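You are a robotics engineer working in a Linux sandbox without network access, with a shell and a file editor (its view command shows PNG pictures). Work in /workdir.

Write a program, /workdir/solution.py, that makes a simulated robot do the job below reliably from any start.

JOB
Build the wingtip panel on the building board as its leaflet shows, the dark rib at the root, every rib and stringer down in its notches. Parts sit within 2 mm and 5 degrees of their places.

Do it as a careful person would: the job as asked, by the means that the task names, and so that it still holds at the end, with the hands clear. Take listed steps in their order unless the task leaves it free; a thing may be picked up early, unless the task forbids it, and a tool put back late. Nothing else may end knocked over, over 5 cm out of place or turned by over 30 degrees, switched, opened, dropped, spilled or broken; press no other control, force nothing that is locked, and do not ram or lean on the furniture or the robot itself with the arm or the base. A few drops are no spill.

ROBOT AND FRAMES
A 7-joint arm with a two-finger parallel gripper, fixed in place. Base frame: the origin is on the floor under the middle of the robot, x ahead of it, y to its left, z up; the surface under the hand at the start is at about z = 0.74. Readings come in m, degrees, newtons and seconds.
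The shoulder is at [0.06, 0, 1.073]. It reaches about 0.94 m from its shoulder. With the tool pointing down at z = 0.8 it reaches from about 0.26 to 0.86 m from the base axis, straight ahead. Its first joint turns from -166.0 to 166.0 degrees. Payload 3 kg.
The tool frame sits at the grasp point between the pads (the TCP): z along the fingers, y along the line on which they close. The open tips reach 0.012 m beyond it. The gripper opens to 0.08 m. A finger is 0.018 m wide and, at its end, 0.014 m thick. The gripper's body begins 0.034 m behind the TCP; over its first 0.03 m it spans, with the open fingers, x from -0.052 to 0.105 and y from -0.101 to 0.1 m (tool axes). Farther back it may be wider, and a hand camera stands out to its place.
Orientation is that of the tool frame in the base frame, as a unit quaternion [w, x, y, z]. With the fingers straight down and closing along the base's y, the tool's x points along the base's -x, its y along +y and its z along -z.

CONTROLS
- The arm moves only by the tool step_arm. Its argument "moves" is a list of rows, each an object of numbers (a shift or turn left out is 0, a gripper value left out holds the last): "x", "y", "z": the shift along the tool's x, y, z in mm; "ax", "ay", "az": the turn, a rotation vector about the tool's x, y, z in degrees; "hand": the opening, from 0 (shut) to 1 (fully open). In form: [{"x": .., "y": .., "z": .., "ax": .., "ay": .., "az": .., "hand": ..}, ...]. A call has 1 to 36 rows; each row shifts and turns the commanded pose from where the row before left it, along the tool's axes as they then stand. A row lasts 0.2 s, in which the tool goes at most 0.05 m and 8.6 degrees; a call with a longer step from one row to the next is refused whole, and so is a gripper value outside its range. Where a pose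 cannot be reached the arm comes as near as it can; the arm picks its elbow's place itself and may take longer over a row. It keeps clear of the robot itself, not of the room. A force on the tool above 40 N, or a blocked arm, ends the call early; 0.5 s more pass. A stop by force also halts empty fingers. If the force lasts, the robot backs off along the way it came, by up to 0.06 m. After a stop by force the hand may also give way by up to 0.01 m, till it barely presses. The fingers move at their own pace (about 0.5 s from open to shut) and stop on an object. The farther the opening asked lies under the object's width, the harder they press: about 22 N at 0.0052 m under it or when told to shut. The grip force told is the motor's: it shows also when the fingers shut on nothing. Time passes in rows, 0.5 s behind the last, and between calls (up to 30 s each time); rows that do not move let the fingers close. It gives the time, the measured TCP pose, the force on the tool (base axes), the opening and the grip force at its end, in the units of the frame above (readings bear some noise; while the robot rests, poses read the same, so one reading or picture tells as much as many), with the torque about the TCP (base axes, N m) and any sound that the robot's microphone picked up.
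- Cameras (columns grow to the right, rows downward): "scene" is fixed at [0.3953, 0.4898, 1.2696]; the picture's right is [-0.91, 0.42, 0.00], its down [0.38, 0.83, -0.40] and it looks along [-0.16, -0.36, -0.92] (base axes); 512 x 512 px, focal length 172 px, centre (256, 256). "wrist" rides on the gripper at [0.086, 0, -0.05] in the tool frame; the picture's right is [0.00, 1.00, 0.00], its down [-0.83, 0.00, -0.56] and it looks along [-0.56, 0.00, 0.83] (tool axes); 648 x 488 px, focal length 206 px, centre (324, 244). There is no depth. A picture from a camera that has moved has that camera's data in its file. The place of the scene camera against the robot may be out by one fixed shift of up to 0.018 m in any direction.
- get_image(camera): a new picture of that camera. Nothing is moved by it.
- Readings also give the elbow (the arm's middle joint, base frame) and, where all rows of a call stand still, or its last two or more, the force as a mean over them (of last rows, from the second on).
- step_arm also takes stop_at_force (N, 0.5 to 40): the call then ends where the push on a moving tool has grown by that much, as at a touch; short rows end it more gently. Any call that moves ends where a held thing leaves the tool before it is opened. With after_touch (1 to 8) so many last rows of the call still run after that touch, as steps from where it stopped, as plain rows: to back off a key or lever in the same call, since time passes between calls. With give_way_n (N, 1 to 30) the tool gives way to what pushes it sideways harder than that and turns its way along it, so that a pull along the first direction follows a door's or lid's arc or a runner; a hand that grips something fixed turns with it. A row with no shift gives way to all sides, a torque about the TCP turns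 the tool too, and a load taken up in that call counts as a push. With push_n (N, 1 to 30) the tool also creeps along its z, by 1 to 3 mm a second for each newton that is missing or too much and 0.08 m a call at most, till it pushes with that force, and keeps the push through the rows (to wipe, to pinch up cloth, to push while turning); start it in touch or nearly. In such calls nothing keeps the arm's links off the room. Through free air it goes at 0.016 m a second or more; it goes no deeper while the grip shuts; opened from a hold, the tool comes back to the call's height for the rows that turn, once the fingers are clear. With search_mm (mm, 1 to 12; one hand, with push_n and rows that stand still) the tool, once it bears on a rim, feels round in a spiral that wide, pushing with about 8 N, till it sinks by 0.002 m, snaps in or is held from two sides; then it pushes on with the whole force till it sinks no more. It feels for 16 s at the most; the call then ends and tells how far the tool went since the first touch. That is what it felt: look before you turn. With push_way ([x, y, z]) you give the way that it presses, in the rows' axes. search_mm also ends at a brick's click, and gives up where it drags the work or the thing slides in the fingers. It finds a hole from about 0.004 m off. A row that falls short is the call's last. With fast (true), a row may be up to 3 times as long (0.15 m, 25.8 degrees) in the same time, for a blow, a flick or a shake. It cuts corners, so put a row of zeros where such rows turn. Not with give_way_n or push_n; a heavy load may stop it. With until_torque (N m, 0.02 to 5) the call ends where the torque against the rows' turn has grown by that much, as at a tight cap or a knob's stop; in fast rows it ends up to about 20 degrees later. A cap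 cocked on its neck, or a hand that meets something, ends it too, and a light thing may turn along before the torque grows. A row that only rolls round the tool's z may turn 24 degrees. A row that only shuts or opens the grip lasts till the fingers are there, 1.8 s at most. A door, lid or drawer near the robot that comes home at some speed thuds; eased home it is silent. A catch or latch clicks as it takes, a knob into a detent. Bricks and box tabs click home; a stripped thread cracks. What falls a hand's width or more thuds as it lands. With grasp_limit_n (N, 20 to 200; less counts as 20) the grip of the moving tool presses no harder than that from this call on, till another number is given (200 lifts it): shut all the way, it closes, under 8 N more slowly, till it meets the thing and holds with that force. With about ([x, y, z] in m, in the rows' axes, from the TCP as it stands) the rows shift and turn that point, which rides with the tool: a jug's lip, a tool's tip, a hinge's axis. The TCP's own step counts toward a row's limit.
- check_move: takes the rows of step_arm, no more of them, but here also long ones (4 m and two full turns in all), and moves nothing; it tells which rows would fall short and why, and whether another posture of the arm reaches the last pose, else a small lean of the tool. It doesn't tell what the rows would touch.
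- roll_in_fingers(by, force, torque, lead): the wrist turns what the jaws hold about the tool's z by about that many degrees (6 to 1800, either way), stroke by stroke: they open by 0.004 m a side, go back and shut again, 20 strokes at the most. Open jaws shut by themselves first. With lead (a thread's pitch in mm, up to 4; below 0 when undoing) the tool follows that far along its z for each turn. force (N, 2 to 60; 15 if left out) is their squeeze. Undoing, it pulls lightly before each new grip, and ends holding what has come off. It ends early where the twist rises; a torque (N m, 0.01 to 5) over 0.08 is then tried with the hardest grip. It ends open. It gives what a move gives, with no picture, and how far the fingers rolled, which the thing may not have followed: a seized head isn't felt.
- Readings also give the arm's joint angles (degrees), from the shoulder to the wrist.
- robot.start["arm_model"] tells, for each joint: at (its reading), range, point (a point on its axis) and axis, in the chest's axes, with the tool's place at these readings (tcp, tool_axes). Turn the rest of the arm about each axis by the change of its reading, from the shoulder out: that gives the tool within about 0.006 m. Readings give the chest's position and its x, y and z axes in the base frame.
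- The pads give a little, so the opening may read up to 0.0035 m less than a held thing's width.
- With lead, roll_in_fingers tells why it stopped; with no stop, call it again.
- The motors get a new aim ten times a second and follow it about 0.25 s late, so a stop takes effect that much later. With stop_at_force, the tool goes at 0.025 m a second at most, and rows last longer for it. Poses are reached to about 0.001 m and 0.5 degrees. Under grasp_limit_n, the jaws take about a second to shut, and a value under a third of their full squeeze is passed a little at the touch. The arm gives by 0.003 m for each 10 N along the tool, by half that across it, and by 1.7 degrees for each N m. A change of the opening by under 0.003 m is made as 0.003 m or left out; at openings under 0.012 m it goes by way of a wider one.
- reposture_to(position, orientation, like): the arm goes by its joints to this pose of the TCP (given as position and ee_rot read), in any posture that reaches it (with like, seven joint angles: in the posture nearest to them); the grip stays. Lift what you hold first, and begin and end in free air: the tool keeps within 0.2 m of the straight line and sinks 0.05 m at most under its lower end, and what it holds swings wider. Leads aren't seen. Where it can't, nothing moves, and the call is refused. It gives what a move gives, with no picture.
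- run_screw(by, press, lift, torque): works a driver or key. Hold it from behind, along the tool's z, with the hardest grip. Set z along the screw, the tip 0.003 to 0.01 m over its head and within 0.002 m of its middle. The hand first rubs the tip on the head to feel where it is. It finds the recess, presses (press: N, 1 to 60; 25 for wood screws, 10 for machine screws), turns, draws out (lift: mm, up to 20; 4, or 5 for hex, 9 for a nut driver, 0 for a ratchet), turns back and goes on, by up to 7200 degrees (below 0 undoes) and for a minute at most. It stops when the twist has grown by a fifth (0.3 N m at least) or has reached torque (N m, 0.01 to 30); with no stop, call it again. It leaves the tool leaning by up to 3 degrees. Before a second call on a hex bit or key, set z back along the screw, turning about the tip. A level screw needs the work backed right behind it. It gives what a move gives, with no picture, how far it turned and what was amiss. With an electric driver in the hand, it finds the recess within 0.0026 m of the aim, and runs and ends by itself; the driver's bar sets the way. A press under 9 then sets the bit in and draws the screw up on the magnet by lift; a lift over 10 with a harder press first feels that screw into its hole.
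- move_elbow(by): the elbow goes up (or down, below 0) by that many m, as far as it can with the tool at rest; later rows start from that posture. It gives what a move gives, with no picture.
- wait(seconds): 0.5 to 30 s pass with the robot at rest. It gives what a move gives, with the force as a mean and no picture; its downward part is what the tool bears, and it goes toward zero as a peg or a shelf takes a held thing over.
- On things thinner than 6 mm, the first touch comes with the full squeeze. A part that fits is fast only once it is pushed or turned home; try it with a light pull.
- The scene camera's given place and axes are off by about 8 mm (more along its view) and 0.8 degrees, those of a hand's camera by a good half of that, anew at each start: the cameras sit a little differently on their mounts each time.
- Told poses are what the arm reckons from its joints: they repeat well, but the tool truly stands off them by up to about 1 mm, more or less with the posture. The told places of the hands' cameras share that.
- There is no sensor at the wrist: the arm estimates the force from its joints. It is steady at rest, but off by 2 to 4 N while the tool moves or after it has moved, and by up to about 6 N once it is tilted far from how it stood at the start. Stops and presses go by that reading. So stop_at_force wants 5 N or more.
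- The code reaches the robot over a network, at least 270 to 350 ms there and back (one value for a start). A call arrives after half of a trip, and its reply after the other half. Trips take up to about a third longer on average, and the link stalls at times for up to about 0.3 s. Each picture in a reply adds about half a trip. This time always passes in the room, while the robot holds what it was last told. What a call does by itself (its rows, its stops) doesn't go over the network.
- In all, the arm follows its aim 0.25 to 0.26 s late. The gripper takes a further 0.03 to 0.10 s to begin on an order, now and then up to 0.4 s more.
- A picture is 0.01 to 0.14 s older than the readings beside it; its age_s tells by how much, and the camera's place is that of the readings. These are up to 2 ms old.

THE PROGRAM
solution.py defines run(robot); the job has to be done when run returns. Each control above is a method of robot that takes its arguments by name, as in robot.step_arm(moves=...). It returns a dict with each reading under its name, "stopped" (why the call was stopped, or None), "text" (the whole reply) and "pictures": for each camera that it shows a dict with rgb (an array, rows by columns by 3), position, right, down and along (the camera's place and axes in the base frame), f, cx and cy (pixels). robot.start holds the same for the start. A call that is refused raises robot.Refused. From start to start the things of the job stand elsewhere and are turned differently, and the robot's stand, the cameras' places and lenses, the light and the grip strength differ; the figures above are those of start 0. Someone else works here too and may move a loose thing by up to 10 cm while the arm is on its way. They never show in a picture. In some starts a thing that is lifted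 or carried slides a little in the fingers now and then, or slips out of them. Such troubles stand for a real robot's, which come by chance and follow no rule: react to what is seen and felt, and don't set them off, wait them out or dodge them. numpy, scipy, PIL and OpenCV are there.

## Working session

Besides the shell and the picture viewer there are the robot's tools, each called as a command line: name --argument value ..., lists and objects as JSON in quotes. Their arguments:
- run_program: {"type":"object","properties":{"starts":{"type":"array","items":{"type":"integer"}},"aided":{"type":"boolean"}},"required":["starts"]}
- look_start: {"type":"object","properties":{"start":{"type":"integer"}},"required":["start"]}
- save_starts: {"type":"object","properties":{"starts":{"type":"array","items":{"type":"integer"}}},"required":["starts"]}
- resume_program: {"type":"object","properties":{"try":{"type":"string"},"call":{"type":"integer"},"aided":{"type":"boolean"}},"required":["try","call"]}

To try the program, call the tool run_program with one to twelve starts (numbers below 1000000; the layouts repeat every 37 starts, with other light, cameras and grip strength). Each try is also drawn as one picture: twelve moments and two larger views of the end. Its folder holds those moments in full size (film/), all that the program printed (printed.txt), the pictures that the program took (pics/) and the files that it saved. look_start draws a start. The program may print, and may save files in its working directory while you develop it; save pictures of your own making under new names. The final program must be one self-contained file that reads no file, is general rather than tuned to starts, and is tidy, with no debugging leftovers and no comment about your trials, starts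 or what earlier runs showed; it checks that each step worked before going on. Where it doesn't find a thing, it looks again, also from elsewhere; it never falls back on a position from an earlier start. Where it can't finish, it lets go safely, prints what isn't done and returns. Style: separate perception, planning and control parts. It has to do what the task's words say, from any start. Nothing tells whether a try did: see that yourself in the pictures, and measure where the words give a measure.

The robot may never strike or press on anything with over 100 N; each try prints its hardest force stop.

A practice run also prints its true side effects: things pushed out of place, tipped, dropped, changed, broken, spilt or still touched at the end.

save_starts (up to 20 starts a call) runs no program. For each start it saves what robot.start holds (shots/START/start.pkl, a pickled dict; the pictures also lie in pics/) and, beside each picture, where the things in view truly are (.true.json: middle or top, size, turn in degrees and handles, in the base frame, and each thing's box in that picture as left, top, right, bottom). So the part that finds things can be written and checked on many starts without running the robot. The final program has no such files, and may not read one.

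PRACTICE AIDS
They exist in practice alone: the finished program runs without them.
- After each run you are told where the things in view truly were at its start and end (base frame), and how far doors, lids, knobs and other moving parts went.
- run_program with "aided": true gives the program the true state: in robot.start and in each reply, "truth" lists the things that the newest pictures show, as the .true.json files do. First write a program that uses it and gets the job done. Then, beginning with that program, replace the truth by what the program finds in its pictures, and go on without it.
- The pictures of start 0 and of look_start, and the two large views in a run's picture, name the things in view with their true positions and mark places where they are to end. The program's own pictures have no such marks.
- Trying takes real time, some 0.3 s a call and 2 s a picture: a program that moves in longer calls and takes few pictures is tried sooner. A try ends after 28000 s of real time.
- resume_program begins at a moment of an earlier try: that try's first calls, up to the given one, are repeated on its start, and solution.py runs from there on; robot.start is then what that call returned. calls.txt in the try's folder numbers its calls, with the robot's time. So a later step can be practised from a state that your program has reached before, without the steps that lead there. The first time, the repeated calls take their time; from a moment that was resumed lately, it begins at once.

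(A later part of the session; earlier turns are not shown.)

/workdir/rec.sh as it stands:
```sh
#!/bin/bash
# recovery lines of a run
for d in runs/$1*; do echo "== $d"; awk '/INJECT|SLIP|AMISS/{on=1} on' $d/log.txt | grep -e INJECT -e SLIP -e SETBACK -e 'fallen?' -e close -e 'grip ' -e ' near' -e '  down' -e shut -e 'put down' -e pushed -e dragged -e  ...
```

```bash
cd /workdir && cat dev/e_plan.py dev/f_control.py
```

```text
# ======================================================================================
# Planning: reach, clearance, routes, viewpoints and grips
# ======================================================================================

DOWN = pose(pitch=180)
FINGERTIP = 12.7
TRAVEL_HEIGHT = 62.0
UPRIGHT = 28.0
PERCH_ROLL = 20.0


def tool_pose(position, heading, pitch=0.0):
    """The tool pointing down with its camera looking toward the heading; pitch leans the fingers that way."""
    return pose(*position, yaw=heading) @ pose(pitch=-pitch) @ DOWN


def straight(start, goal, stride, turn):
    step = to_step(inv(start) @ goal)
    count = int(np.ceil(max(np.linalg.norm(step[:3]) / stride, np.linalg.norm(step[3:]) / turn, 1e-6)))
    return [start @ from_step(step * k / count) for k in range(1, count + 1)]


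def nearest_on(path, T):
    """The pose on a path of poses that is nearest to T."""
    steps = [(a, to_step(inv(a) @ b), to_step(inv(a) @ T)) for a, b in zip(path, path[1:])]
    poses = [a @ from_step(step * np.clip(step @ way / (step @ step + 1e-9), 0, 1)) for a, step, way in steps]
    return min(poses, key=lambda P: np.linalg.norm(to_step(inv(P) @ T)))


def lattice(*spans, pitch=24.0):
    return np.array(list(itertools.product(*(np.linspace(a, b, int((b - a) / pitch) + 2) for a, b in spans))))


@dataclass
class Grip:
    """hold: the tool's pose in the part's unrolled frame.  width: the part's, between the fingers.  room: the least gap
    beside the fingers.  turned: how the part is turned against its seat as it goes in."""
    cost: float
    hold: np.ndarray = None
    width: float = 0.0
    opening: float = 0.0
    room: float = 0.0
    turned: np.ndarray = None


def finger_room(tool, opening, bodies):
    """The least gap between the fingers, on their way down, and the bodies."""
    tips = apply(tool, [(x, side * (opening / 2 + y), FINGERTIP) for x in (-9, 9) for y in (0, 14) for side in (-1, 1)])
    if any(b.shape.contains(apply(inv(b.pose), tips)).any() for b in bodies if not isinstance(b, Part)):
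        return -5.0
    x, y, z = np.vstack([apply(inv(tool) @ b.pose, b.shape.points) for b in bodies]).T
    thickness = 14 + np.clip(-4 - z, 0, 16) * 0.75
    outside = np.max([np.abs(x) - 9, np.abs(y) - opening / 2 - thickness, opening / 2 - np.abs(y), z - FINGERTIP + 1.0], 0)
    return outside.min()


def crowding(room):
    return (max(0.0, 3 - room) / 2) ** 2


def perch(held, board):
    """The tool's pose to let go of a part that it holds on its side: tipped over the board's near edge, foot outward,
    so that it sinks onto its foot."""
    tool = max((pose(roll=PERCH_ROLL) @ tool_pose((0, 0, 0), heading) for heading in (0, 180)), key=lambda T: (T @ held.pose)[1, 2])
    part = apply(tool @ held.pose, held.shape.points)
    middle = apply(tool, held.middle)
    half = np.abs(apply(held.pose, held.shape.points)[:, 1]).max() + 4
    tips = apply(tool, [(0, side * (half + y), FINGERTIP) for y in range(0, 15, 2) for side in (-1, 1)])
    edge = part[:, 1].min() + held.kind.overhang
    _, y, z = np.vstack([part, tips]).T
    return board @ pose(-middle[0], NEAR_EDGE - edge, np.max(np.where(y > edge, 0, -BOARD_THICKNESS) - z) + 0.5) @ tool


def leans_on(part, board):
    """Whether the part stands aslant on the table with its top against the board's near edge."""
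    local = inv(board @ pose(y=NEAR_EDGE)) @ part.pose
    x, y, z = apply(local, part.shape.points).T
    return (UPRIGHT < abs(lean_of(local)) < 72 and abs(local[0, 0]) > 0.95 and local[1, 2] > 0 and abs(x.mean()) < 120
            and z.min() < 4 - BOARD_THICKNESS and y.max() > -2)


def foot_push(part, board):
    """The tool's poses, on the table, before and after it pushes a leaning part's foot toward the board."""
    x, y, _ = apply(inv(board) @ part.pose, part.shape.points).T
    return [board @ tool_pose(((x.min() + x.max()) / 2, place - 9, FINGERTIP - BOARD_THICKNESS), 90)
            for place in (y.min() - 7, NEAR_EDGE - part.kind.width - 3)]


class Planner:
    """Knows what the arm reaches and keeps the hand and its load off the leaflet."""

    NEAREST = 290.0
    HAND = np.vstack([lattice((-32, 32), (-101, 101), (-125, -34)), lattice((-52, 105), (-45, 45), (-110, -34)),
                      lattice((-60, 60), (-60, 60), (-290, -125), pitch=45), lattice((-9, 9), (-32, 32), (-34, 13))])

    def __init__(self, start, tool, mount):
        model = start["arm_model"]
        chest = frame(start["chest axes"], 1000 * np.asarray(start["chest position"]))
        self.shoulder, elbow, wrist = apply(chest, 1000 * np.asarray(model["point"]))[[1, 3, 5]]
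        self.span = np.linalg.norm(elbow - self.shoulder) + np.linalg.norm(wrist - elbow)
        self.wrist = apply(inv(tool), wrist)
        self.spin_zero = model["at"][6] + np.degrees(np.arctan2(self.wrist[1], self.wrist[0]))
        self.spin_middle, self.spin_reach = np.mean(model["range"][6]), np.ptp(model["range"][6]) / 2
        self.mount = mount
        self.leaflet = None

    def bearing(self, point):
        return float(np.degrees(np.arctan2(point[1] - self.shoulder[1], point[0] - self.shoulder[0])))

    def point_at(self, bearing, radius, height):
        return apply(pose(*self.shoulder[:2], height, yaw=bearing), (radius, 0, 0))

    def radius(self, T):
        return np.linalg.norm((T[:3, 3] - self.shoulder)[:2])

    def spin(self, T):
        """The last joint's angle at this pose, from the middle of its range."""
        x, y, _ = apply(inv(T), self.shoulder)
        return wrap(self.spin_zero - np.degrees(np.arctan2(y, x)) - self.spin_middle)

    def slack(self, T):
        """How much farther the arm could stretch at this pose."""
        x, y, z = apply(inv(T), self.shoulder)
        return self.span - np.hypot(np.hypot(x, y) - np.hypot(*self.wrist[:2]), z - self.wrist[2])

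    def clearance(self, poses, load=None):
        """The least distance of the hand, and of the body that it holds, from the leaflet."""
        if self.leaflet is None:
            return np.inf
        points = self.HAND if load is None else np.vstack([self.HAND, apply(load.pose, load.shape.points[::9])])
        x, y, z = np.vstack([apply(inv(self.leaflet) @ T, points) for T in poses]).T
        front = z * np.sin(np.radians(LEAFLET_LEAN)) - y * np.cos(np.radians(LEAFLET_LEAN))
        return np.max([front, np.abs(x) - LEAFLET_SIZE[0] / 2, y - LEAFLET_SIZE[1], z - LEAFLET_SIZE[2]], 0).min()

    def strain(self, poses, load=None):
        """Grows as the poses come near the leaflet or the arm's limits; from about 1 on they are out of bounds."""
        shortfalls = [(60 - self.clearance(poses, load)) / 57, (40 - min(map(self.slack, poses))) / 34,
                      (self.NEAREST + 50 - min(map(self.radius, poses))) / 50,
                      (max(abs(self.spin(T)) for T in poses) - self.spin_reach + 50) / 38]
        return float(np.sum(np.clip(shortfalls, 0, None) ** 4))

    def _polar(self, T):
        bearing, heading = self.bearing(T[:3, 3]), yaw_of(T @ DOWN)
        relative = wrap(heading - bearing + self.spin_middle) - self.spin_middle
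        lean = to_step(inv(tool_pose(T[:3, 3], heading)) @ T)[3:]
        return np.r_[bearing, self.radius(T), T[2, 3], relative, lean]

    def _from_polar(self, q):
        return tool_pose(self.point_at(*q[:3]), q[0] + q[3]) @ from_step(np.r_[0, 0, 0, q[4:]])

    def _rows(self, corners):
        poses = []
        for a, b in zip(corners, corners[1:]):
            d = b - a
            way = np.linalg.norm([np.radians(d[0]) * max(a[1], b[1]), d[1], d[2]])
            count = int(np.ceil(max(way / 42.0, (abs(d[0] + d[3]) + np.linalg.norm(d[4:])) / 7.5) - 1e-3))
            poses += [self._from_polar(a + d * k / count) for k in range(1, count + 1)]
        return poses

    def route(self, start, goal, load=None):
        """A way up, across and down to the goal that swings inward where the leaflet is in the way."""
        a, b = self._polar(start), self._polar(goal)
        points = [(0, 0, FINGERTIP)] if load is None else apply(load.pose, load.shape.corners)
        hang = max(T[2, 3] - apply(T, points)[:, 2].min() for T in (start, goal))
        over_a, over_b = a.copy(), b.copy()
        over_a[2], over_b[2] = (max(q[2], TABLE_Z + TRAVEL_HEIGHT + hang) for q in (a, b))
        routes = [self._rows([a, over_a, over_b, b])]
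        for inward in (40, 90, 150, 220):
            in_a, in_b = over_a.copy(), over_b.copy()
            in_a[1] = in_b[1] = max(min(a[1], b[1]) - inward, self.NEAREST)
            routes.append(self._rows([a, over_a, in_a, in_b, over_b, b]))
        wanted = min(30.0, self.clearance([start, goal], load) - 1.0)
        return max(routes, key=lambda poses: min(wanted, self.clearance(poses + [goal], load))) or [goal]

    def viewpoint(self, target, height, heading, ahead, pitch=0.0):
        """The tool's pose with its camera that high over the target and that many degrees short of it."""
        T = tool_pose((0, 0, 0), heading, pitch)
        eye = apply(pose(*target, yaw=heading), (-height * np.tan(np.radians(ahead)), 0, height))
        return shifted(T, *(eye - (T @ self.mount)[:3, 3]))

    def within_reach(self, T):
        """The pose, moved toward the shoulder or away from it as far as the arm needs to be at ease."""
        q = self._polar(T)
        radii = np.arange(max(q[1], self.NEAREST + 20), self.NEAREST, -5)
        return next((P for radius in radii for P in [self._from_polar(np.r_[q[0], radius, q[2:]])] if self.slack(P) > 25), T)

    def easiest(self, poses):
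        """The first of the poses that strains little, else the one that strains least."""
        return min(poses, key=lambda T: max(self.strain([T]), 0.2))

    def grip(self, part, goal, others, refused=()):
        """The grip on the sides of an upright part that lets it be set down at the goal."""
        kind, stance, best = part.kind, unrolled(part.pose), Grip(np.inf)
        opening = kind.width + 13 + 2 * part.shape.high[2] * abs(np.sin(np.radians(lean_of(part.pose))))
        shifts, rises = kind.grip_shifts, (0,)
        if part.is_stray:
            shifts, rises = (*shifts, *np.linspace(-0.6, 0.6, 8) * part.shape.high[0]), (0, 2, 4.5, 6.6, 10)
        for rise, shift, flip, pitch, turn in itertools.product(rises, shifts, (0, 180), (0, -7, -14), kind.turns):
            x, z = kind.grip[0] + (shift if flip else -shift), kind.grip[1] + rise + 9 * np.sin(np.radians(-pitch))
            bite = part.shape.points[np.abs(part.shape.points[:, 0] - x) < 7, 2].max() - z + FINGERTIP
            cost = abs(shift - shifts[0]) / 150 + abs(pitch) / 25 + 0.03 * (flip == 0) + rise / 8
            cost += part.is_stray * (3 / max(bite - 2, 0.1)) ** 2
            if cost > best.cost:
                continue
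            held = tool_pose((x, 0, z), flip, pitch)
            pick_cost, hold = min(((self.strain([stance @ T]) + abs(roll) / 25, T)
                                   for roll in (0, -4, 4, -8, 8) for T in [pose(roll=roll) @ held]), key=lambda c: c[0])
            place_cost, turned = min(((self.strain([goal @ T @ held], Body(kind.shape, inv(held))) + (roll / 7) ** 2, T)
                                      for roll in kind.rolls for T in [pose(yaw=turn) @ pose(roll=roll)]), key=lambda c: c[0])
            room = finger_room(stance @ hold, opening, others)
            if part.is_stray:
                room = min(room, finger_room(goal @ turned @ held, kind.width + 8, [p for p in others if isinstance(p, Part)]))
            cost += pick_cost + place_cost + crowding(room) + sum(np.linalg.norm(to_step(inv(stance @ hold) @ T)) < 15 for T in refused)
            if cost < best.cost:
                best = Grip(cost, hold, kind.width, opening, room, turned)
        return best

    def pinch(self, part, board, others):
        """The grip on a part as it lies, low down on whichever sides it shows, that lets it be perched on the board."""
        stance, best = unrolled(part.pose), Grip(np.inf)
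        points = apply(inv(stance) @ part.pose, part.shape.points)
        for x, flip, gap in itertools.product(np.linspace(-0.7, 0.7, 15) * part.shape.high[0], (0, 180), (5.0, 2.5)):
            _, y, z = points[np.abs(points[:, 0] - x) < 9].T
            hold = tool_pose((x, (y.min() + y.max()) / 2, z.min() + FINGERTIP + 0.8), flip)
            held, opening = part.moved(inv(stance @ hold)), np.ptp(y) + 2 * gap
            room = finger_room(stance @ hold, opening, others)
            cost = (self.strain([stance @ hold]) + self.strain([perch(held, board)], held) + crowding(room)
                    + abs(x) / 200 + 1 / gap - np.ptp(y) / 10)
            if cost < best.cost:
                best = Grip(cost, hold, np.ptp(y), opening, room, np.eye(4))
        return best

    def drag(self, part, board, others):
        """The tool's poses before and after its shut fingers draw a hemmed-in part over the table, if that frees it."""
        points = apply(part.pose, part.shape.points)
        ways = [side * unrolled(part.pose)[:3, 1] for side in (-1, 1)]
        room, away = max(((self.pinch(part.moved(pose(*30 * way)), board, others).room, way) for way in ways), key=lambda r: r[0])
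        top = np.r_[part.middle[:2], points[:, 2].max() + FINGERTIP]
        tools = [self.easiest([tool_pose(top + offset * away, yaw_of(part.pose) + turn) for turn in (90, -90)]) for offset in range(0, 12, 2)]
        tool = next((T for T in tools if finger_room(T, 0, others) > 1.5), None)
        if room > 2 and tool is not None and points[:, 2].min() < TABLE_Z + 4:
            return tool, shifted(tool, *30 * away)
        return None


def target(seat, seats):
    """Where the part goes in the board's frame, so that it meets the notches of the parts as they stand."""
    x, y = seat.place[:2, 3]
    if seat.kind.shape is RIB:
        tail, nose, middle = (apply(s.filled, (x, dy, z)) for s, (dy, z) in zip(seats, ((7, 10), (-4.5, 18), (0, 17))))
        slope = (nose[0] - tail[0]) / (nose[1] - tail[1])
        on_chord = tail[0] + slope * (middle[1] - tail[1])
        return pose((on_chord + middle[0]) / 2, middle[1], yaw=90 - np.degrees(slope)) @ pose(-LANES["spar"][0])
    if seat.kind.shape is STRINGER:
        notches = np.array([apply(s.filled, (y, 0, seat.place[2, 3])) for s in seats if s.kind.shape is RIB])
        slope, middle = np.polyfit(notches[:, 0], notches[:, 1], 1)
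        return pose(0, middle, seat.place[2, 3], yaw=np.degrees(slope))
    return seat.place


def misplacement(shape, actual, wanted):
    """How far the part's foot is off at its worse end: along, across and in height."""
    ends = np.array([shape.low * (1, 0, 0), shape.high * (1, 0, 0)])
    return np.abs(apply(inv(wanted) @ actual, ends) - ends).max(0)


def is_in_place(seat, actual, slack=0.0):
    """Whether a part at this pose in the board's frame sits as it should, give or take the slack on each of its axes."""
    off = misplacement(seat.kind.shape, actual, seat.place)
    return bool(np.all(off < np.add((1.6, 1.8, 1.9), slack))) and abs(lean_of(actual)) < 4.5 + 3 * np.min(slack)


def presses(seat):
    """The points on a part's top at which it stands too high, the worst first: each as it is, and how far it should sink."""
    shape, found = seat.kind.shape, []
    for x in (-50, 10, 62) if shape is RIB else (-112, 0, 112):
        top = (x, 0, shape.points[np.abs(shape.points[:, 0] - x) < 9, 2].max())
        point = apply(seat.filled, top)
        found.append((point, point[2] - apply(seat.place, top)[2]))
    return sorted((press for press in found if press[1] > 0.8), key=lambda press: -press[1])
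# ======================================================================================
# Control
# ======================================================================================


class Setback(Exception):
    """A step did not work and is tried again from a fresh look."""


class Slip(Setback):
    def __init__(self, part):
        super().__init__(f"the {part.kind.name} has slipped out of the fingers")
        self.part = part


class BoardMoved(Setback):
    def __init__(self):
        super().__init__("the board is no longer where it was seen")


class OutOfReach(Setback):
    def __init__(self):
        super().__init__("the arm does not reach a pose that it needs")


class Arm:
    """Moves the tool through poses in the base frame and keeps the latest readings."""

    FULL_OPENING = 80.0
    ROWS_PER_CALL = 36

    def __init__(self, robot):
        self.robot = robot
        self._note(robot.start)
        axes = np.asarray(robot.start["arm_model"]["tool_axes"]) @ np.asarray(robot.start["chest axes"])
        self.command = self.tool = frame(list(axes), self.tool[:3, 3])

    def _note(self, reply):
        w, x, y, z = reply["ee_rot"]
        self.tool = np.eye(4)
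        self.tool[:3, :3] = Rotation.from_quat([x, y, z, w]).as_matrix()
        self.tool[:3, 3] = 1000 * np.asarray(reply["position"])
        self.opening = 1000 * reply["grip_width"]
        self.force = np.asarray(reply["contact_force"], float)  #DBG
        self.torque = np.asarray(reply["ft_torque"], float)  #DBG
        self.joints = [float(angle) for angle in reply["joint angles"]]
        self.reply = reply

    def _call(self, control, **arguments):
        try:
            self._note(control(**arguments))
        except self.robot.Refused as refusal:
            self.command = self.tool
            raise Setback(f"the robot refused a move: {refusal}") from None

    def run(self, poses, opening=None, **options):
        """Goes through the poses, one a row where a row is long enough; gives the reason if the robot stopped early."""
        poses = [T for a, b in zip([self.command] + poses, poses) for T in straight(a, b, 48.0, 8.4)]
        for first in range(0, len(poses), self.ROWS_PER_CALL):
            path = [self.command] + poses[first:first + self.ROWS_PER_CALL]
            rows = [dict(zip(("x", "y", "z", "ax", "ay", "az"), map(float, to_step(inv(a) @ b))))
                    for a, b in zip(path, path[1:])]
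            self.command = path[-1]
            if opening is not None:
                rows[0]["hand"] = float(np.clip(opening / self.FULL_OPENING, 0, 1))
            self._call(self.robot.step_arm, moves=rows, **options)
            stopped = self.reply["stopped"]
            if stopped:
                self.command = self.tool if "measured" in stopped else nearest_on(path, self.tool)
                return stopped
            if "out of reach" in self.reply["text"]:
                log('OUTOFREACH', self.joints, [l for l in self.reply['text'].split('\n') if 'reach' in l])  #DBG
                self.command = self.tool
                raise OutOfReach()
        return None

    def line(self, goal, stride=40.0, turn=7.0, rest=1, **options):
        """Goes straight to the goal with at most that stride and turn in a row."""
        return self.run(straight(self.command, goal, stride, turn) + [goal] * rest, **options)

    def set_opening(self, opening, **options):
        return self.run([self.command], opening, **options)

    def raise_elbow(self):
        self._call(self.robot.move_elbow, by=0.3)

    def reposture(self, T, like):
        x, y, z, w = Rotation.from_matrix(T[:3, :3]).as_quat().tolist()
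        self._call(self.robot.reposture_to, position=(T[:3, 3] / 1000).tolist(), orientation=[w, x, y, z], like=like)
        self.command = self.tool

    def picture(self, camera):
        return self.robot.get_image(camera=camera)["pictures"][camera]


class Hand(Arm):
    """The arm with its camera, its planner and the part that it holds, posed in the tool's frame."""

    def __init__(self, robot):
        super().__init__(robot)
        self.camera = HandCamera(self)
        self.planner = Planner(robot.start, self.tool, self.camera.mount)
        self.held = None

    def load(self):
        return [self.held.moved(self.tool)] if self.held else []

    def run(self, poses, opening=None, **options):
        """As Arm.run, but a lost part, or a stop where no touch was sought, is a setback."""
        stopped = super().run(poses, opening, **options)
        if self.held and (self.opening < 1.8 or "left the tool" in (stopped or "")):
            part, self.held = self.held.moved(self.tool), None
            raise Slip(part)
        if stopped and "stop_at_force" not in options:
            raise Setback(f"the arm was stopped: {stopped}")
        return stopped

    def ease_posture(self):
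        """Keeps the elbow over the arm's line.  An arm that is twisted or fully stretched starts afresh from high up."""
        _, lift, twist, bend, *_ = self.joints
        if abs(twist) > 100 or bend < 27 or lift < -75:
            log('UNWIND', self.joints)  #DBG
            bearing = self.planner.bearing(self.tool[:3, 3])
            rest = tool_pose(self.planner.point_at(bearing, 500, TABLE_Z + 340), bearing)
            with suppress(OutOfReach):
                Arm.run(self, self.planner.route(self.command, rest, self.held))
            self.reposture(rest, [bearing, 0, 0, 128, 0, 53, 0])
        elif abs(twist) > 28:
            self.raise_elbow()

    def travel(self, goal, opening=None):
        """Goes to the goal by the planner's route."""
        for _ in range(3):
            with suppress(OutOfReach):
                self.ease_posture()
                self.run(self.planner.route(self.command, goal, self.held) + [goal], opening)
                astray = to_step(inv(self.command) @ self.tool)
                if np.linalg.norm(astray) < 2.5:
                    self.command = self.command @ from_step(0.4 * astray)
                    return
                log('ASTRAY', astray, self.joints)  #DBG
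                self.command = self.tool
        raise OutOfReach()

    def touch(self, goal, stride, force):
        """Goes gently toward the goal; tells whether it met something on the way."""
        return bool(self.line(goal, stride, stop_at_force=force))

    def touch_down(self, tool):
        """Creeps down to the surface that the fingertips are about to meet at this pose, and lifts them just off it."""
        if self.touch(shifted(tool, z=4), 4, 8) or self.touch(shifted(tool, z=-2), 0.8, 6):
            self.rise(1.0)

    def rise(self, height=40.0, stride=10.0):
        self.line(shifted(self.command, z=height), stride, rest=0)

    def grasp(self, part, grip):
        """Shuts the fingers on the part; where they find it too thick or too thin, they open and rise again."""
        with suppress(Setback):
            self.set_opening(0)
        log('  shut', self.opening, grip.width, self.force)  #DBG
        width, lean = self.opening + 1.0, abs(lean_of(part.pose))
        if abs(lean - 90) > 15 and abs(width - part.kind.width) < 2.2:
            squared = part.rolled(180 - lean_of(part.pose)) if lean > 90 else part.at(unrolled(part.pose))
            self.held = part.at(between_pads(inv(self.tool) @ squared.pose))
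        elif lean > UPRIGHT and abs(width - grip.width) < 4.5:
            self.held = part.moved(inv(self.tool))
        else:
            self.set_opening(max(grip.opening, self.opening + 6))
            self.rise()
        return self.held is not None

    def see_hold(self, view, others, play=None):
        """Updates the part's pose in the hand from a view and gives the part in the base frame."""
        part = self.held.moved(view.tool)
        seen = fit_held(view, part, others, play or part.kind.play)
        log('  hold' if not play else '  HOLD', to_step(inv(part.pose) @ seen.pose), seen.support, seen.lengthwise, self.opening)  #DBG
        self.held.pose = inv(view.tool) @ seen.pose
        return part.at(seen.pose)

    def holds_upright(self):
        return abs(lean_of(DOWN @ self.held.pose)) < 10

    def release(self):
        """Lets the held part go and rises; gives the part where it was let go."""
        part, self.held = self.held.moved(self.tool), None
        self.set_opening(max(12.0, self.opening + 9))
        self.rise()
        return part
```

```bash
cd /workdir && cat dev/b_models.py dev/dbg.py dev/e9.py dev/e9a.py; ./rec.sh 038_start12 110 70; ./rec.sh 038_start8 110 40
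```

```text
# ======================================================================================
# The kit, the furniture of the job and the gripper
# ======================================================================================

RIB_PITCH = 56.0
STATIONS = [RIB_PITCH * (k - 2.5) for k in range(6)]
HALF_SPAN, HALF_CHORD = 158.0, 71.5
NOTCH = 4.6
TABLE_Z = 740.0
BOARD_THICKNESS, PAPER, BRACKET_HEIGHT, REST_HEIGHT, RACK_FLOOR = 16.0, 0.8, 9.0, 14.0, 8.0
NEAR_EDGE = -106.0
BOARD_Z = TABLE_Z + BOARD_THICKNESS
LANES = {"trailing edge": (-75.0, 22.0), "leading edge": (73.0, 16.0), "spar": (19.0, 6.0)}
STRINGER_SEATS = ((-21.0, 16.0), (43.9, 21.9))
NOTCH_RIM, LEAD_IN = 5.2, 1.6
RACK_SLOTS = (-85.0, -51.0, -17.0, 17.0, 51.0, 85.0)
LEAFLET_SIZE, LEAFLET_LEAN = (420.0, 193.0, 265.0), 30.0


def notched_strip(whole, notched):
    cuts = [-HALF_SPAN] + [x + side * NOTCH / 2 for x in STATIONS for side in (-1, 1)] + [HALF_SPAN]
    return Shape([whole] + [Prism("yz", notched, a, b) for a, b in zip(cuts[::2], cuts[1::2])])


def leading_edge_shape():
    nose = [(-1, 0), (4.3, 0), (7, 2), (8, 6), (7, 10.5), (3.3, 13.9), (-1, 16.4)]
    return notched_strip(Prism("yz", nose, -HALF_SPAN, HALF_SPAN), [(-8, 0), (-1, 0), (-1, 16.4), (-8, 19)])


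def trailing_edge_shape():
    tail = [(-11, 0), (3, 0), (3, 8.5), (-11, 4)]
    return notched_strip(Prism("yz", tail, -HALF_SPAN, HALF_SPAN), [(3, 0), (11, 0), (11, 10.8), (3, 8.5)])


def spar_shape():
    return notched_strip(block(-HALF_SPAN, HALF_SPAN, -3, 3, 0, 11), rectangle(-3, 3, 11, 22))


def rib_shape():
    outline = [(-71.5, 0), (-71.5, 8.35), (-24.45, 21.45), (-24.45, 15.9), (-17.55, 15.9), (-17.55, 23.1), (2, 27.6),
               (25, 29.9), (40.55, 28.3), (40.55, 21.85), (47.35, 21.85), (47.35, 26.95), (58.5, 24.1),
               (71.5, 16.8), (71.5, 0), (22.3, 0), (22.3, 11.15), (15.75, 11.15), (15.75, 0)]
    turn = np.radians(np.arange(0, 360, 30))
    holes = [np.column_stack([x + r * np.cos(turn), z + r * np.sin(turn)])
             for x, z, r in ((-36.9, 8.8, 4.1), (-1, 12.8, 7.1), (32, 12.8, 5.1))]
    return Shape([Prism("xz", outline, -2.12, 2.12, holes)], spacing=1.0)


def board_shape():
    prisms = [block(-180, 180, NEAR_EDGE, 104, -BOARD_THICKNESS, -0.1)]
    lines = [((x + side, -71, PAPER), (x + side, 71, PAPER)) for x in STATIONS for side in (-2, 2)]
    for middle, width in LANES.values():
        gap, out = width / 2 + 0.45, width / 2 + 6.3
        bracket = [(147.8, gap), (147.8, out), (169.7, out), (169.7, -out),
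                   (147.8, -out), (147.8, -gap), (158.5, -gap), (158.5, gap)]
        prisms += [Prism("xy", [(end * x, middle + y) for x, y in bracket], PAPER, BRACKET_HEIGHT) for end in (-1, 1)]
        lines += [((-145, y, PAPER), (145, y, PAPER)) for y in (middle - width / 2, middle + width / 2)]
    paper = [(x, y, PAPER) for x, y in rectangle(-175.15, 175.15, -101.15, 99.15)]
    return Shape(prisms, list(zip(paper, paper[1:] + paper[:1])), lines, covers=[block(-175, 175, -101, 99, -1, PAPER - 0.1)])


def rack_shape():
    """The ribs stand along its x."""
    rails = [block(x - 2.4, x + 2.4, -100, 100, 7.2, 11.5) for x in (-77.1, 77.1)]
    return Shape([block(-80.8, 80.8, -100, 100, 0, 7.2)] + rails)


def leaflet_shape():
    """Its origin is the middle of the sheet's lower edge; the sheet leans back toward y."""
    width, _, height = LEAFLET_SIZE
    back = height * np.tan(np.radians(LEAFLET_LEAN))
    return Shape([Prism("yz", [(0, 0), (1, 0), (back + 1, height), (back, height)], -width / 2, width / 2)])


def gripper_bodies(tool, opening):
    return [Body(FINGER, tool @ pose(yaw=turn) @ pose(y=opening / 2)) for turn in (0, 180)] + [Body(PALM, tool)]


LEADING_EDGE, TRAILING_EDGE, SPAR, RIB = leading_edge_shape(), trailing_edge_shape(), spar_shape(), rib_shape()
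STRINGER = Shape([block(-HALF_SPAN, HALF_SPAN, -3, 3, 0, 6)])
BOARD, RACK, LEAFLET = board_shape(), rack_shape(), leaflet_shape()
FINGER = Shape([Prism("yz", [(-0.7, 13), (15.5, 13), (15.5, -4), (28, -20), (28, -36), (9, -36), (9, -20),
                             (6, -7), (-0.7, -7)], -10.5, 10.5)])
PALM = Shape([block(-30, 30, -101, 101, -60, -35)])


@dataclass(eq=False)
class Kind:
    """crest: the x, z, length and width of the top as it shows from above.  grip: the TCP's x and z in the part's
    frame.  entry: how far over its seat the part begins to engage.  grip_shifts: how far toward the hand camera the
    grip may be moved, the best first.  rolls: how far the part may lean as it goes into its seat."""
    name: str
    shape: Shape
    width: float
    crest: tuple
    grip: tuple
    entry: float
    grip_shifts: tuple = (0, -28, 28, -56, 56)
    rolls: tuple = (0, -3, 3, -6, 6)
    symmetric: bool = False
    tolerance: float = 0.28
    play: tuple = (0.3, 0.7, 1.0)
    caught: float = 4.0
    period: int = 360
    overhang: float = 18.5
    feels: tuple = ((0, 0), (0, 0.5), (0, -0.5), (0.5, 0), (-0.5, 0))

    @property
    def turns(self):
        return (0, 180) if self.symmetric else (0,)

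    def at(self, T):
        return Part(self.shape, T, self)


TRAILING = Kind("trailing edge", TRAILING_EDGE, 22.0, (0, 7.5, 316, 22), (0, 9.7), BRACKET_HEIGHT, caught=6.5)
LEADING = Kind("leading edge", LEADING_EDGE, 16.0, (0, 14.5, 316, 14), (0, 11.5), BRACKET_HEIGHT, caught=5.0, overhang=12.0)
SLOTTED_SPAR = Kind("spar", SPAR, 6.0, (0, 22.0, 316, 6), (0, 20.0), BRACKET_HEIGHT, (0, -56, 56), (0,), True, overhang=13.5)
PLAIN_RIB = Kind("rib", RIB, 4.0, (0, 22.0, 143, 5), (3, 23.5), 22.0, (0,), (0,), play=(0.03, 0.03, 0.03), caught=5.0, overhang=20.5,
                 feels=((0, 0), (-0.5, 0), (0.5, 0), (-1, 0), (-0.3, 0.4), (-0.3, -0.4), (1, 0)))
DARK_RIB = replace(PLAIN_RIB, name="dark rib")
SQUARE_STRINGER = Kind("stringer", STRINGER, 6.0, (0, 6.0, 316, 6), (0, 13.0), 8.5, (63, 0, -56), (0,), True, 0.6,
                       play=(0.3, 0.03, 0.01), caught=3.5, period=90, feels=((0, 0), (0, 0.5), (0, -0.5)))


@dataclass(eq=False)
class Part(Body):
    """quality tells how well it was seen.  A stray is one that has fallen or was let go out of place."""
    kind: Kind = None
    quality: float = 0.0
    is_stray: bool = False

    @property
    def is_pale(self):
        return self.kind is not DARK_RIB


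@dataclass(eq=False)
class Seat:
    """A part's place in the board's frame; once it is filled, the part's pose there as last seen."""
    kind: Kind
    place: np.ndarray
    filled: np.ndarray = None
    is_checked: bool = False
    tries: int = 0
    faults: int = 0

    def __str__(self):
        return f"{self.kind.name} at x {self.place[0, 3]:.0f}, y {self.place[1, 3]:.0f} mm"


def building_order():
    """The seats in the leaflet's order."""
    seats = [Seat(kind, pose(y=LANES[kind.name][0])) for kind in (TRAILING, LEADING, SLOTTED_SPAR)]
    seats += [Seat(PLAIN_RIB if x > STATIONS[0] else DARK_RIB, pose(x, yaw=90)) for x in STATIONS]
    return seats + [Seat(SQUARE_STRINGER, pose(y=y, z=z)) for y, z in STRINGER_SEATS]
import pickle,time,os
np.set_printoptions(suppress=True,linewidth=200,precision=2)
_LOG=open('log.txt','w',buffering=1); _N=[0]; _J=open('joints.txt','w',buffering=1); _KEPT=open('views.pkl','wb'); _DROP=[None]; _TRUTH={}; _B=[None]
def log(*a):
    print(f'[{_N[0]}]',*[f'{x:.2f}' if isinstance(x,(float,np.floating)) else x for x in a],file=_LOG)
def keep(view,arm):
    pickle.dump((_N[0]-1,view.tool,view.pose,view.told,arm.opening,arm.reply['clock']),_KEPT); _KEPT.flush()
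def dump(b,**extra):
    s=b.scout
    pickle.dump(dict(start=b.hand.robot.start,correction=b.camera.correction,leaflet=b.planner.leaflet,board=s.panel.pose,filled=[x.filled for x in s.panel.seats],
        loose=[(p.kind.name,p.pose,p.quality) for p in s.loose],leads=s.leads,command=b.hand.command,truth=_TRUTH.get('t'),rack=[r.pose for r in s.rack],**extra),open(f'state_{_N[0]}.pkl','wb'))
class _Counting:
    def __init__(s,r): s._r=r; s.start=r.start; s.Refused=r.Refused
    def __getattr__(s,n):
        f=getattr(s._r,n)
        def g(**k):
            _N[0]+=1
            if n=='step_arm' and _DROP[0] is not None and len(k['moves'])>=_DROP[0][2] and 'stop_at_force' not in k:
                share,width,_=_DROP[0]; _DROP[0]=None
                rows=k['moves']; i=min(int(share*len(rows)),len(rows)-1)
                rows=[dict(r) for r in rows[:i+2]]; rows[i]['hand']=(width+10)/80
                f(moves=rows); _N[0]+=1
                r=dict(f(moves=[dict(hand=0)])); r['stopped']='injected drop'
            else: r=f(**k)
            if n!='get_image': print(_N[0],n,*r['joint angles'],'|',*r['position'],[l for l in r['text'].split('\n') if 'reach' in l or 'short' in l or 'near' in l],file=_J)
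            if _N[0]==2: log('keys',list(r))
            if 'truth' in r: _TRUTH['t']=r['truth']
            if r.get('stopped'): log('   stop:',r['stopped'])
            for l in r['text'].split('\n'):
                if 'sound' in l.lower() or 'heard' in l.lower(): log('   ',l)
            return r
        return g
_run=run
def run(robot):
    t=time.time()
    try: _run(_Counting(robot))
    except Exception:
        import traceback; log(traceback.format_exc()); print('CRASH',traceback.format_exc()[-300:])
    log('END',time.time()-t)
_PLAN={}; _CUR=[None]
_work,_approach,_rise,_insert,_next=Builder.work_on,Setter.approach,Hand.rise,Setter.insert,Builder.next_seat
def _w(self,seat):
    _CUR[0]=self.scout.panel.seats.index(seat); _B[0]=self; _work(self,seat)
def _a(self,seat):
    m=_PLAN.get(_CUR[0])
    if m and m[0]=='carry': del _PLAN[_CUR[0]]; _DROP[0]=(m[1],self.hand.opening+1,5); log('INJECT',m)
    return _approach(self,seat)
def _r(self,height=40.0,stride=10.0):
    m=_PLAN.get(_CUR[0])
    if m and m[0]=='lift' and self.held and height==25: del _PLAN[_CUR[0]]; _DROP[0]=(0.99,self.opening+1,2); height=12+25*m[1]; log('INJECT',m)
    return _rise(self,height,stride)
def _n(self):
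    for i in _PLAN.get('skip',()): self.scout.panel.seats[i].tries=99
    s=_next(self)
    return s if s and self.scout.panel.seats.index(s)<=_PLAN['last'] and s.tries<MAXTRIES else None
Builder.work_on,Setter.approach,Hand.rise,Builder.next_seat=_w,_a,_r,_n
_run0=run
def run(robot):
    rng=np.random.default_rng(int(abs(robot.start['position'][1])*1e5)+SEED)
    _PLAN.update(PLAN(rng)); log('PLAN',_PLAN); _run0(robot)
SEED=3; MAXTRIES=7
def PLAN(rng):
    mode=lambda: ('carry',float(0.2+0.6*rng.random()))
    return {1:mode(),2:mode(),'last':2,'skip':(0,)}
== runs/038_start12
[27] INJECT ('carry', 0.47021964617442047)
[29] SETBACK the leading edge has slipped out of the fingers
[29] SLIP at [403.5 266.2 812.5] [-118.53 125.08 56.48]
[29] ===== leading edge at x 0, y 73 mm
[33] fallen? 30 leading edge [416.91 293.2 766.83] 73.91 109.40 0.47
[37] fallen? 110 leading edge [393.29 259.3 802.77] 72.49 77.34 0.41
[42] fallen? 220 leading edge [402.1 246.8 768.74] 70.55 147.59 0.37
[53] grip 0.12 [ 0. 0. 11.5 0. -0. 180. ] [0. 0. 0. 0. 0. 0.] 29.03 16.15
[55] near [ 0.95 -2.02 0.95 0.88 0.06 -0.09] 0.51 0.32 247.32
[55] SETBACK the leading edge is no longer where it was seen
[55] ===== leading edge at x 0, y 73 mm
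[59] fallen? 30 leading edge [406.53 272.04 810.2 ] 89.61 -6.04 0.18
[63] fallen? 110 leading edge [412.43 325.04 799.57] 87.88 -8.65 0.22
[68] fallen? 220 leading edge [410.52 246.72 799.98] 73.20 5.42 0.42
[118] SETBACK no leading edge is to be seen
[118] ===== leading edge at x 0, y 73 mm
[123] fallen? 30 leading edge [397.09 259.65 785.37] 73.30 7.48 0.36
[129] fallen? 110 leading edge [404.36 312.89 816.58] 88.11 -1.03 0.20
[133] fallen? 220 leading edge [393.53 245.66 781.58] 73.17 14.05 0.43
[138] fallen? 30 leading edge [394.96 251.03 790.59] -106.72 32.64 0.37
[142] fallen? 110 leading edge [400.11 240.93 756.7 ] -106.69 72.06 0.00
[146] fallen? 220 leading edge [391.67 246.78 775.33] -106.77 163.02 0.39
[198] SETBACK no leading edge is to be seen
[198] ===== spar at x 0, y 19 mm
[198] grip 0.03 [ 0. 0. 20. 0. -0. 0.] [0. 0. 0. 0. 0. 0.] 19.03 8.48
[200] near [-0.01 -0.1 -0.08 0.04 0.05 0.06] 0.95 0.86 223.82
[202] down [ 0.53 0.37 0.41 -0.15 -0. -0.02] [2.4 1.2 0.8]
[203] shut 5.60 6.00 [2.6 1.5 0.9]
[205] HOLD [ 0.3 -0.22 -0.23 -0.04 -0.3 -0.08] 0.87 0.86 5.60
[205] INJECT ('carry', 0.470468163721918)
[207] SETBACK the spar has slipped out of the fingers
[207] SLIP at [476.3 252.4 822.4] [-184.24 90.84 66.35]
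[207] ===== spar at x 0, y 19 mm
[211] fallen? 30 spar [472.01 230.63 774.67] 85.70 -128.90 0.24
[215] fallen? 110 spar [518.13 207.43 743.84] 69.58 93.03 0.83
[219] close [517.75 208.09 743.66] 69.54 90.32 -0.04 0.83 0.81
[219] grip -0.16 [-79. -11. 10.38 0. -0. 0. ] [0. 0. 0. 0. 0. 0.] 32.03 27.58
[221] near [-0.11 0.05 0.09 0.04 0.02 -0.02] 0.95 0.87 235.08
[224] down [-0.54 -0.42 1.03 0.07 -0.16 0.08] [ 0.7 1.5 -0.9]
[225] shut 21.00 22.03 [ 0.7 1.4 -0.9]
[228] put down [ 0.09 -0. -0.92 -0.1 0.08 0.03]
[234] fallen? 30 spar [415.86 562.59 750.82] -38.24 41.24 0.67
[238] close [415.88 562.49 750.64] -38.21 41.55 0.02 0.78 0.58
[242] pushed [12.63 -0.03 0.45 -0.08 -0.05 -0.06]
[248] fallen? 30 spar [459.73 527.87 750.75] -38.28 40.99 0.89
[252] close [459.97 528.01 750.3 ] -38.25 41.69 0.03 0.95 0.80
[257] pushed [ 0.33 -0.2 -2.82 -0.18 0.15 0.3 ]
[263] fallen? 30 spar [458.79 526.73 751.57] -38.69 4.85 0.81
[267] close [458.42 526.16 751.54] -38.58 1.74 0.09 0.88 0.76
[267] grip 3.25 [-40.63 0. 30. 0. -0. 180. ] [ 0. 0. 0. 0. 0. 180.] 20.34 2.02
[269] near [-0.53 -0.42 0.1 -0.08 0.05 -0.04] 0.95 0.92 171.08
[271] down [ 0.86 -0.2 0.31 0.04 0.07 0.03] [0.2 1.7 0.4]
[272] shut 5.00 6.00 [0.1 1.6 0.4]
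[274] HOLD [ 0.42 0.15 0.24 -0.04 -0.08 -0.08] 0.93 0.78 5.00
[308] stuck (0, 0)
[323] SETBACK the arm was stopped: stopped in row 3: the force on the tool passed its limit at 40 N (the readi
[323] ===== spar at x 0, y 19 mm
[325] ASTRAY [ 2.77 -0.76 -0.19 0.19 -0.05 0.18] [24.7, 28.6, 25.8, 127.6, 37.3, 34.2, -126.3]
[340] SETBACK the arm was stopped: stopped in row 2: the force on the tool passed its limit at 44 N (the readi
[340] ===== spar at x 0, y 19 mm
[355] SETBACK the arm was stopped: stopped in row 2: the force on the tool passed its limit at 41 N (the readi
[355] ===== spar at x 0, y 19 mm
[372] SETBACK the arm was stopped: stopped in row 3: the force on the tool passed its limit at 42 N (the readi
[372] ===== spar at x 0, y 19 mm
[387] SETBACK the arm was stopped: stopped in row 3: the force on the tool passed its limit at 40 N (the readi
[387] ===== spar at x 0, y 19 mm
[403] SETBACK the arm was stopped: stopped in row 3: the force on the tool passed its limit at 42 N (the readi
== runs/038_start8
[26] INJECT ('carry', 0.4954715762031647)
[29] SETBACK the leading edge has slipped out of the fingers
[29] SLIP at [407. 441.5 812.2] [90.28 58.71 56.24]
[29] ===== leading edge at x 0, y 73 mm
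[33] fallen? 30 leading edge [422.55 414.39 772.95] 2.36 0.28 0.91
[37] close [422.42 414.48 773.16] 2.35 0.37 2.45 0.94 0.91
[37] grip 1.37 [-40.63 0. 11.5 0. -0. 180. ] [0. 0. 0. 3. 0. 0.] 29.25 4.40
[39] near [ 0.21 -0.05 -0.11 -0.24 -0.01 0. ] 0.93 0.90 225.32
[41] down [-0.6 -0.29 0.29 -0.16 -0.17 0.05] [1.4 0. 0.7]
[42] shut 15.00 16.00 [1.4 0. 0.9]
[44] HOLD [-0.12 0.08 -0.33 -0.51 0.22 0.06] 0.88 0.60 15.00
[54] sits (0, 0) [ 0.04 0.38 3.74 -0.15 -0.21 0.05]
[61] ===== spar at x 0, y 19 mm
[61] grip 0.03 [ 0. 0. 20. 0. -0. 0.] [ 0. 0. 0. 0. 0. 180.] 19.68 45.10
[63] near [ 0.17 -1.15 -0.42 0.09 -0.04 0.1 ] 0.95 0.84 226.03
[65] down [0.34 0.57 0.92 0.03 0.26 0.2 ] [ 2.1 -0.4 0.7]
[66] shut 5.30 6.00 [ 2. -0.4 0.8]
[68] HOLD [ 0.15 0.12 -0.22 0.08 -0.17 0.23] 0.88 0.79 5.30
[68] INJECT ('carry', 0.4694097965940064)
[70] SETBACK the spar has slipped out of the fingers
[70] SLIP at [435.9 332.4 821.4] [188.81 3.44 65.58]
[70] ===== spar at x 0, y 19 mm
[74] fallen? 30 spar [476.07 408.23 766.32] 76.66 -67.42 0.40
[78] fallen? 110 spar [451.53 298.68 768.42] 71.11 -89.94 0.88
[82] close [451.55 298.78 768.71] 71.12 -90.31 -0.04 0.92 0.89
[82] grip -0.47 [79. 11. 10.38 0. -0. 0. ] [0. 0. 0. 0. 0. 0.] 32.03 2.72
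[84] near [ 0.06 -0.03 -0.31 -0.03 0.01 -0.01] 0.96 0.95 218.75
[87] down [-0.16 0.2 1.35 0.09 0.04 -0.33] [-0.8 -1.4 1.3]
[88] shut 20.90 22.03 [-0.8 -1.4 1.3]
[91] put down [ 0.63 0.03 -0.05 -0.15 -0.04 0.15]
[99] fallen? 30 spar [219.21 385.41 751.01] -45.74 -40.28 0.90
[105] close [219.5 385.61 750.68] -45.70 -40.75 0.02 0.93 0.88
[110] pushed [14.63 0.25 0.77 0.02 -0.07 0.12]
[117] fallen? 30 spar [219.35 385.63 750.67] -45.72 -40.24 0.90
[121] close [219.6 385.62 750.72] -45.76 -40.72 -0.04 0.95 0.90
[127] pushed [ 0.56 0.56 -0.28 -0.21 0.21 -0.03]
[134] fallen? 30 spar [220.5 387.14 750.74] -45.38 0.17 0.86
[138] close [220.43 387.1 751.48] -45.35 0.14 0.02 0.95 0.86
[138] grip 2.96 [ 0. 0. 30. 0. -0. 180.] [0. 0. 0. 0. 0. 0.] 19.11 1.62
[141] near [ 0.09 0.1 0.18 -0.06 -0.01 -0.02] 0.96 0.91 224.32
```

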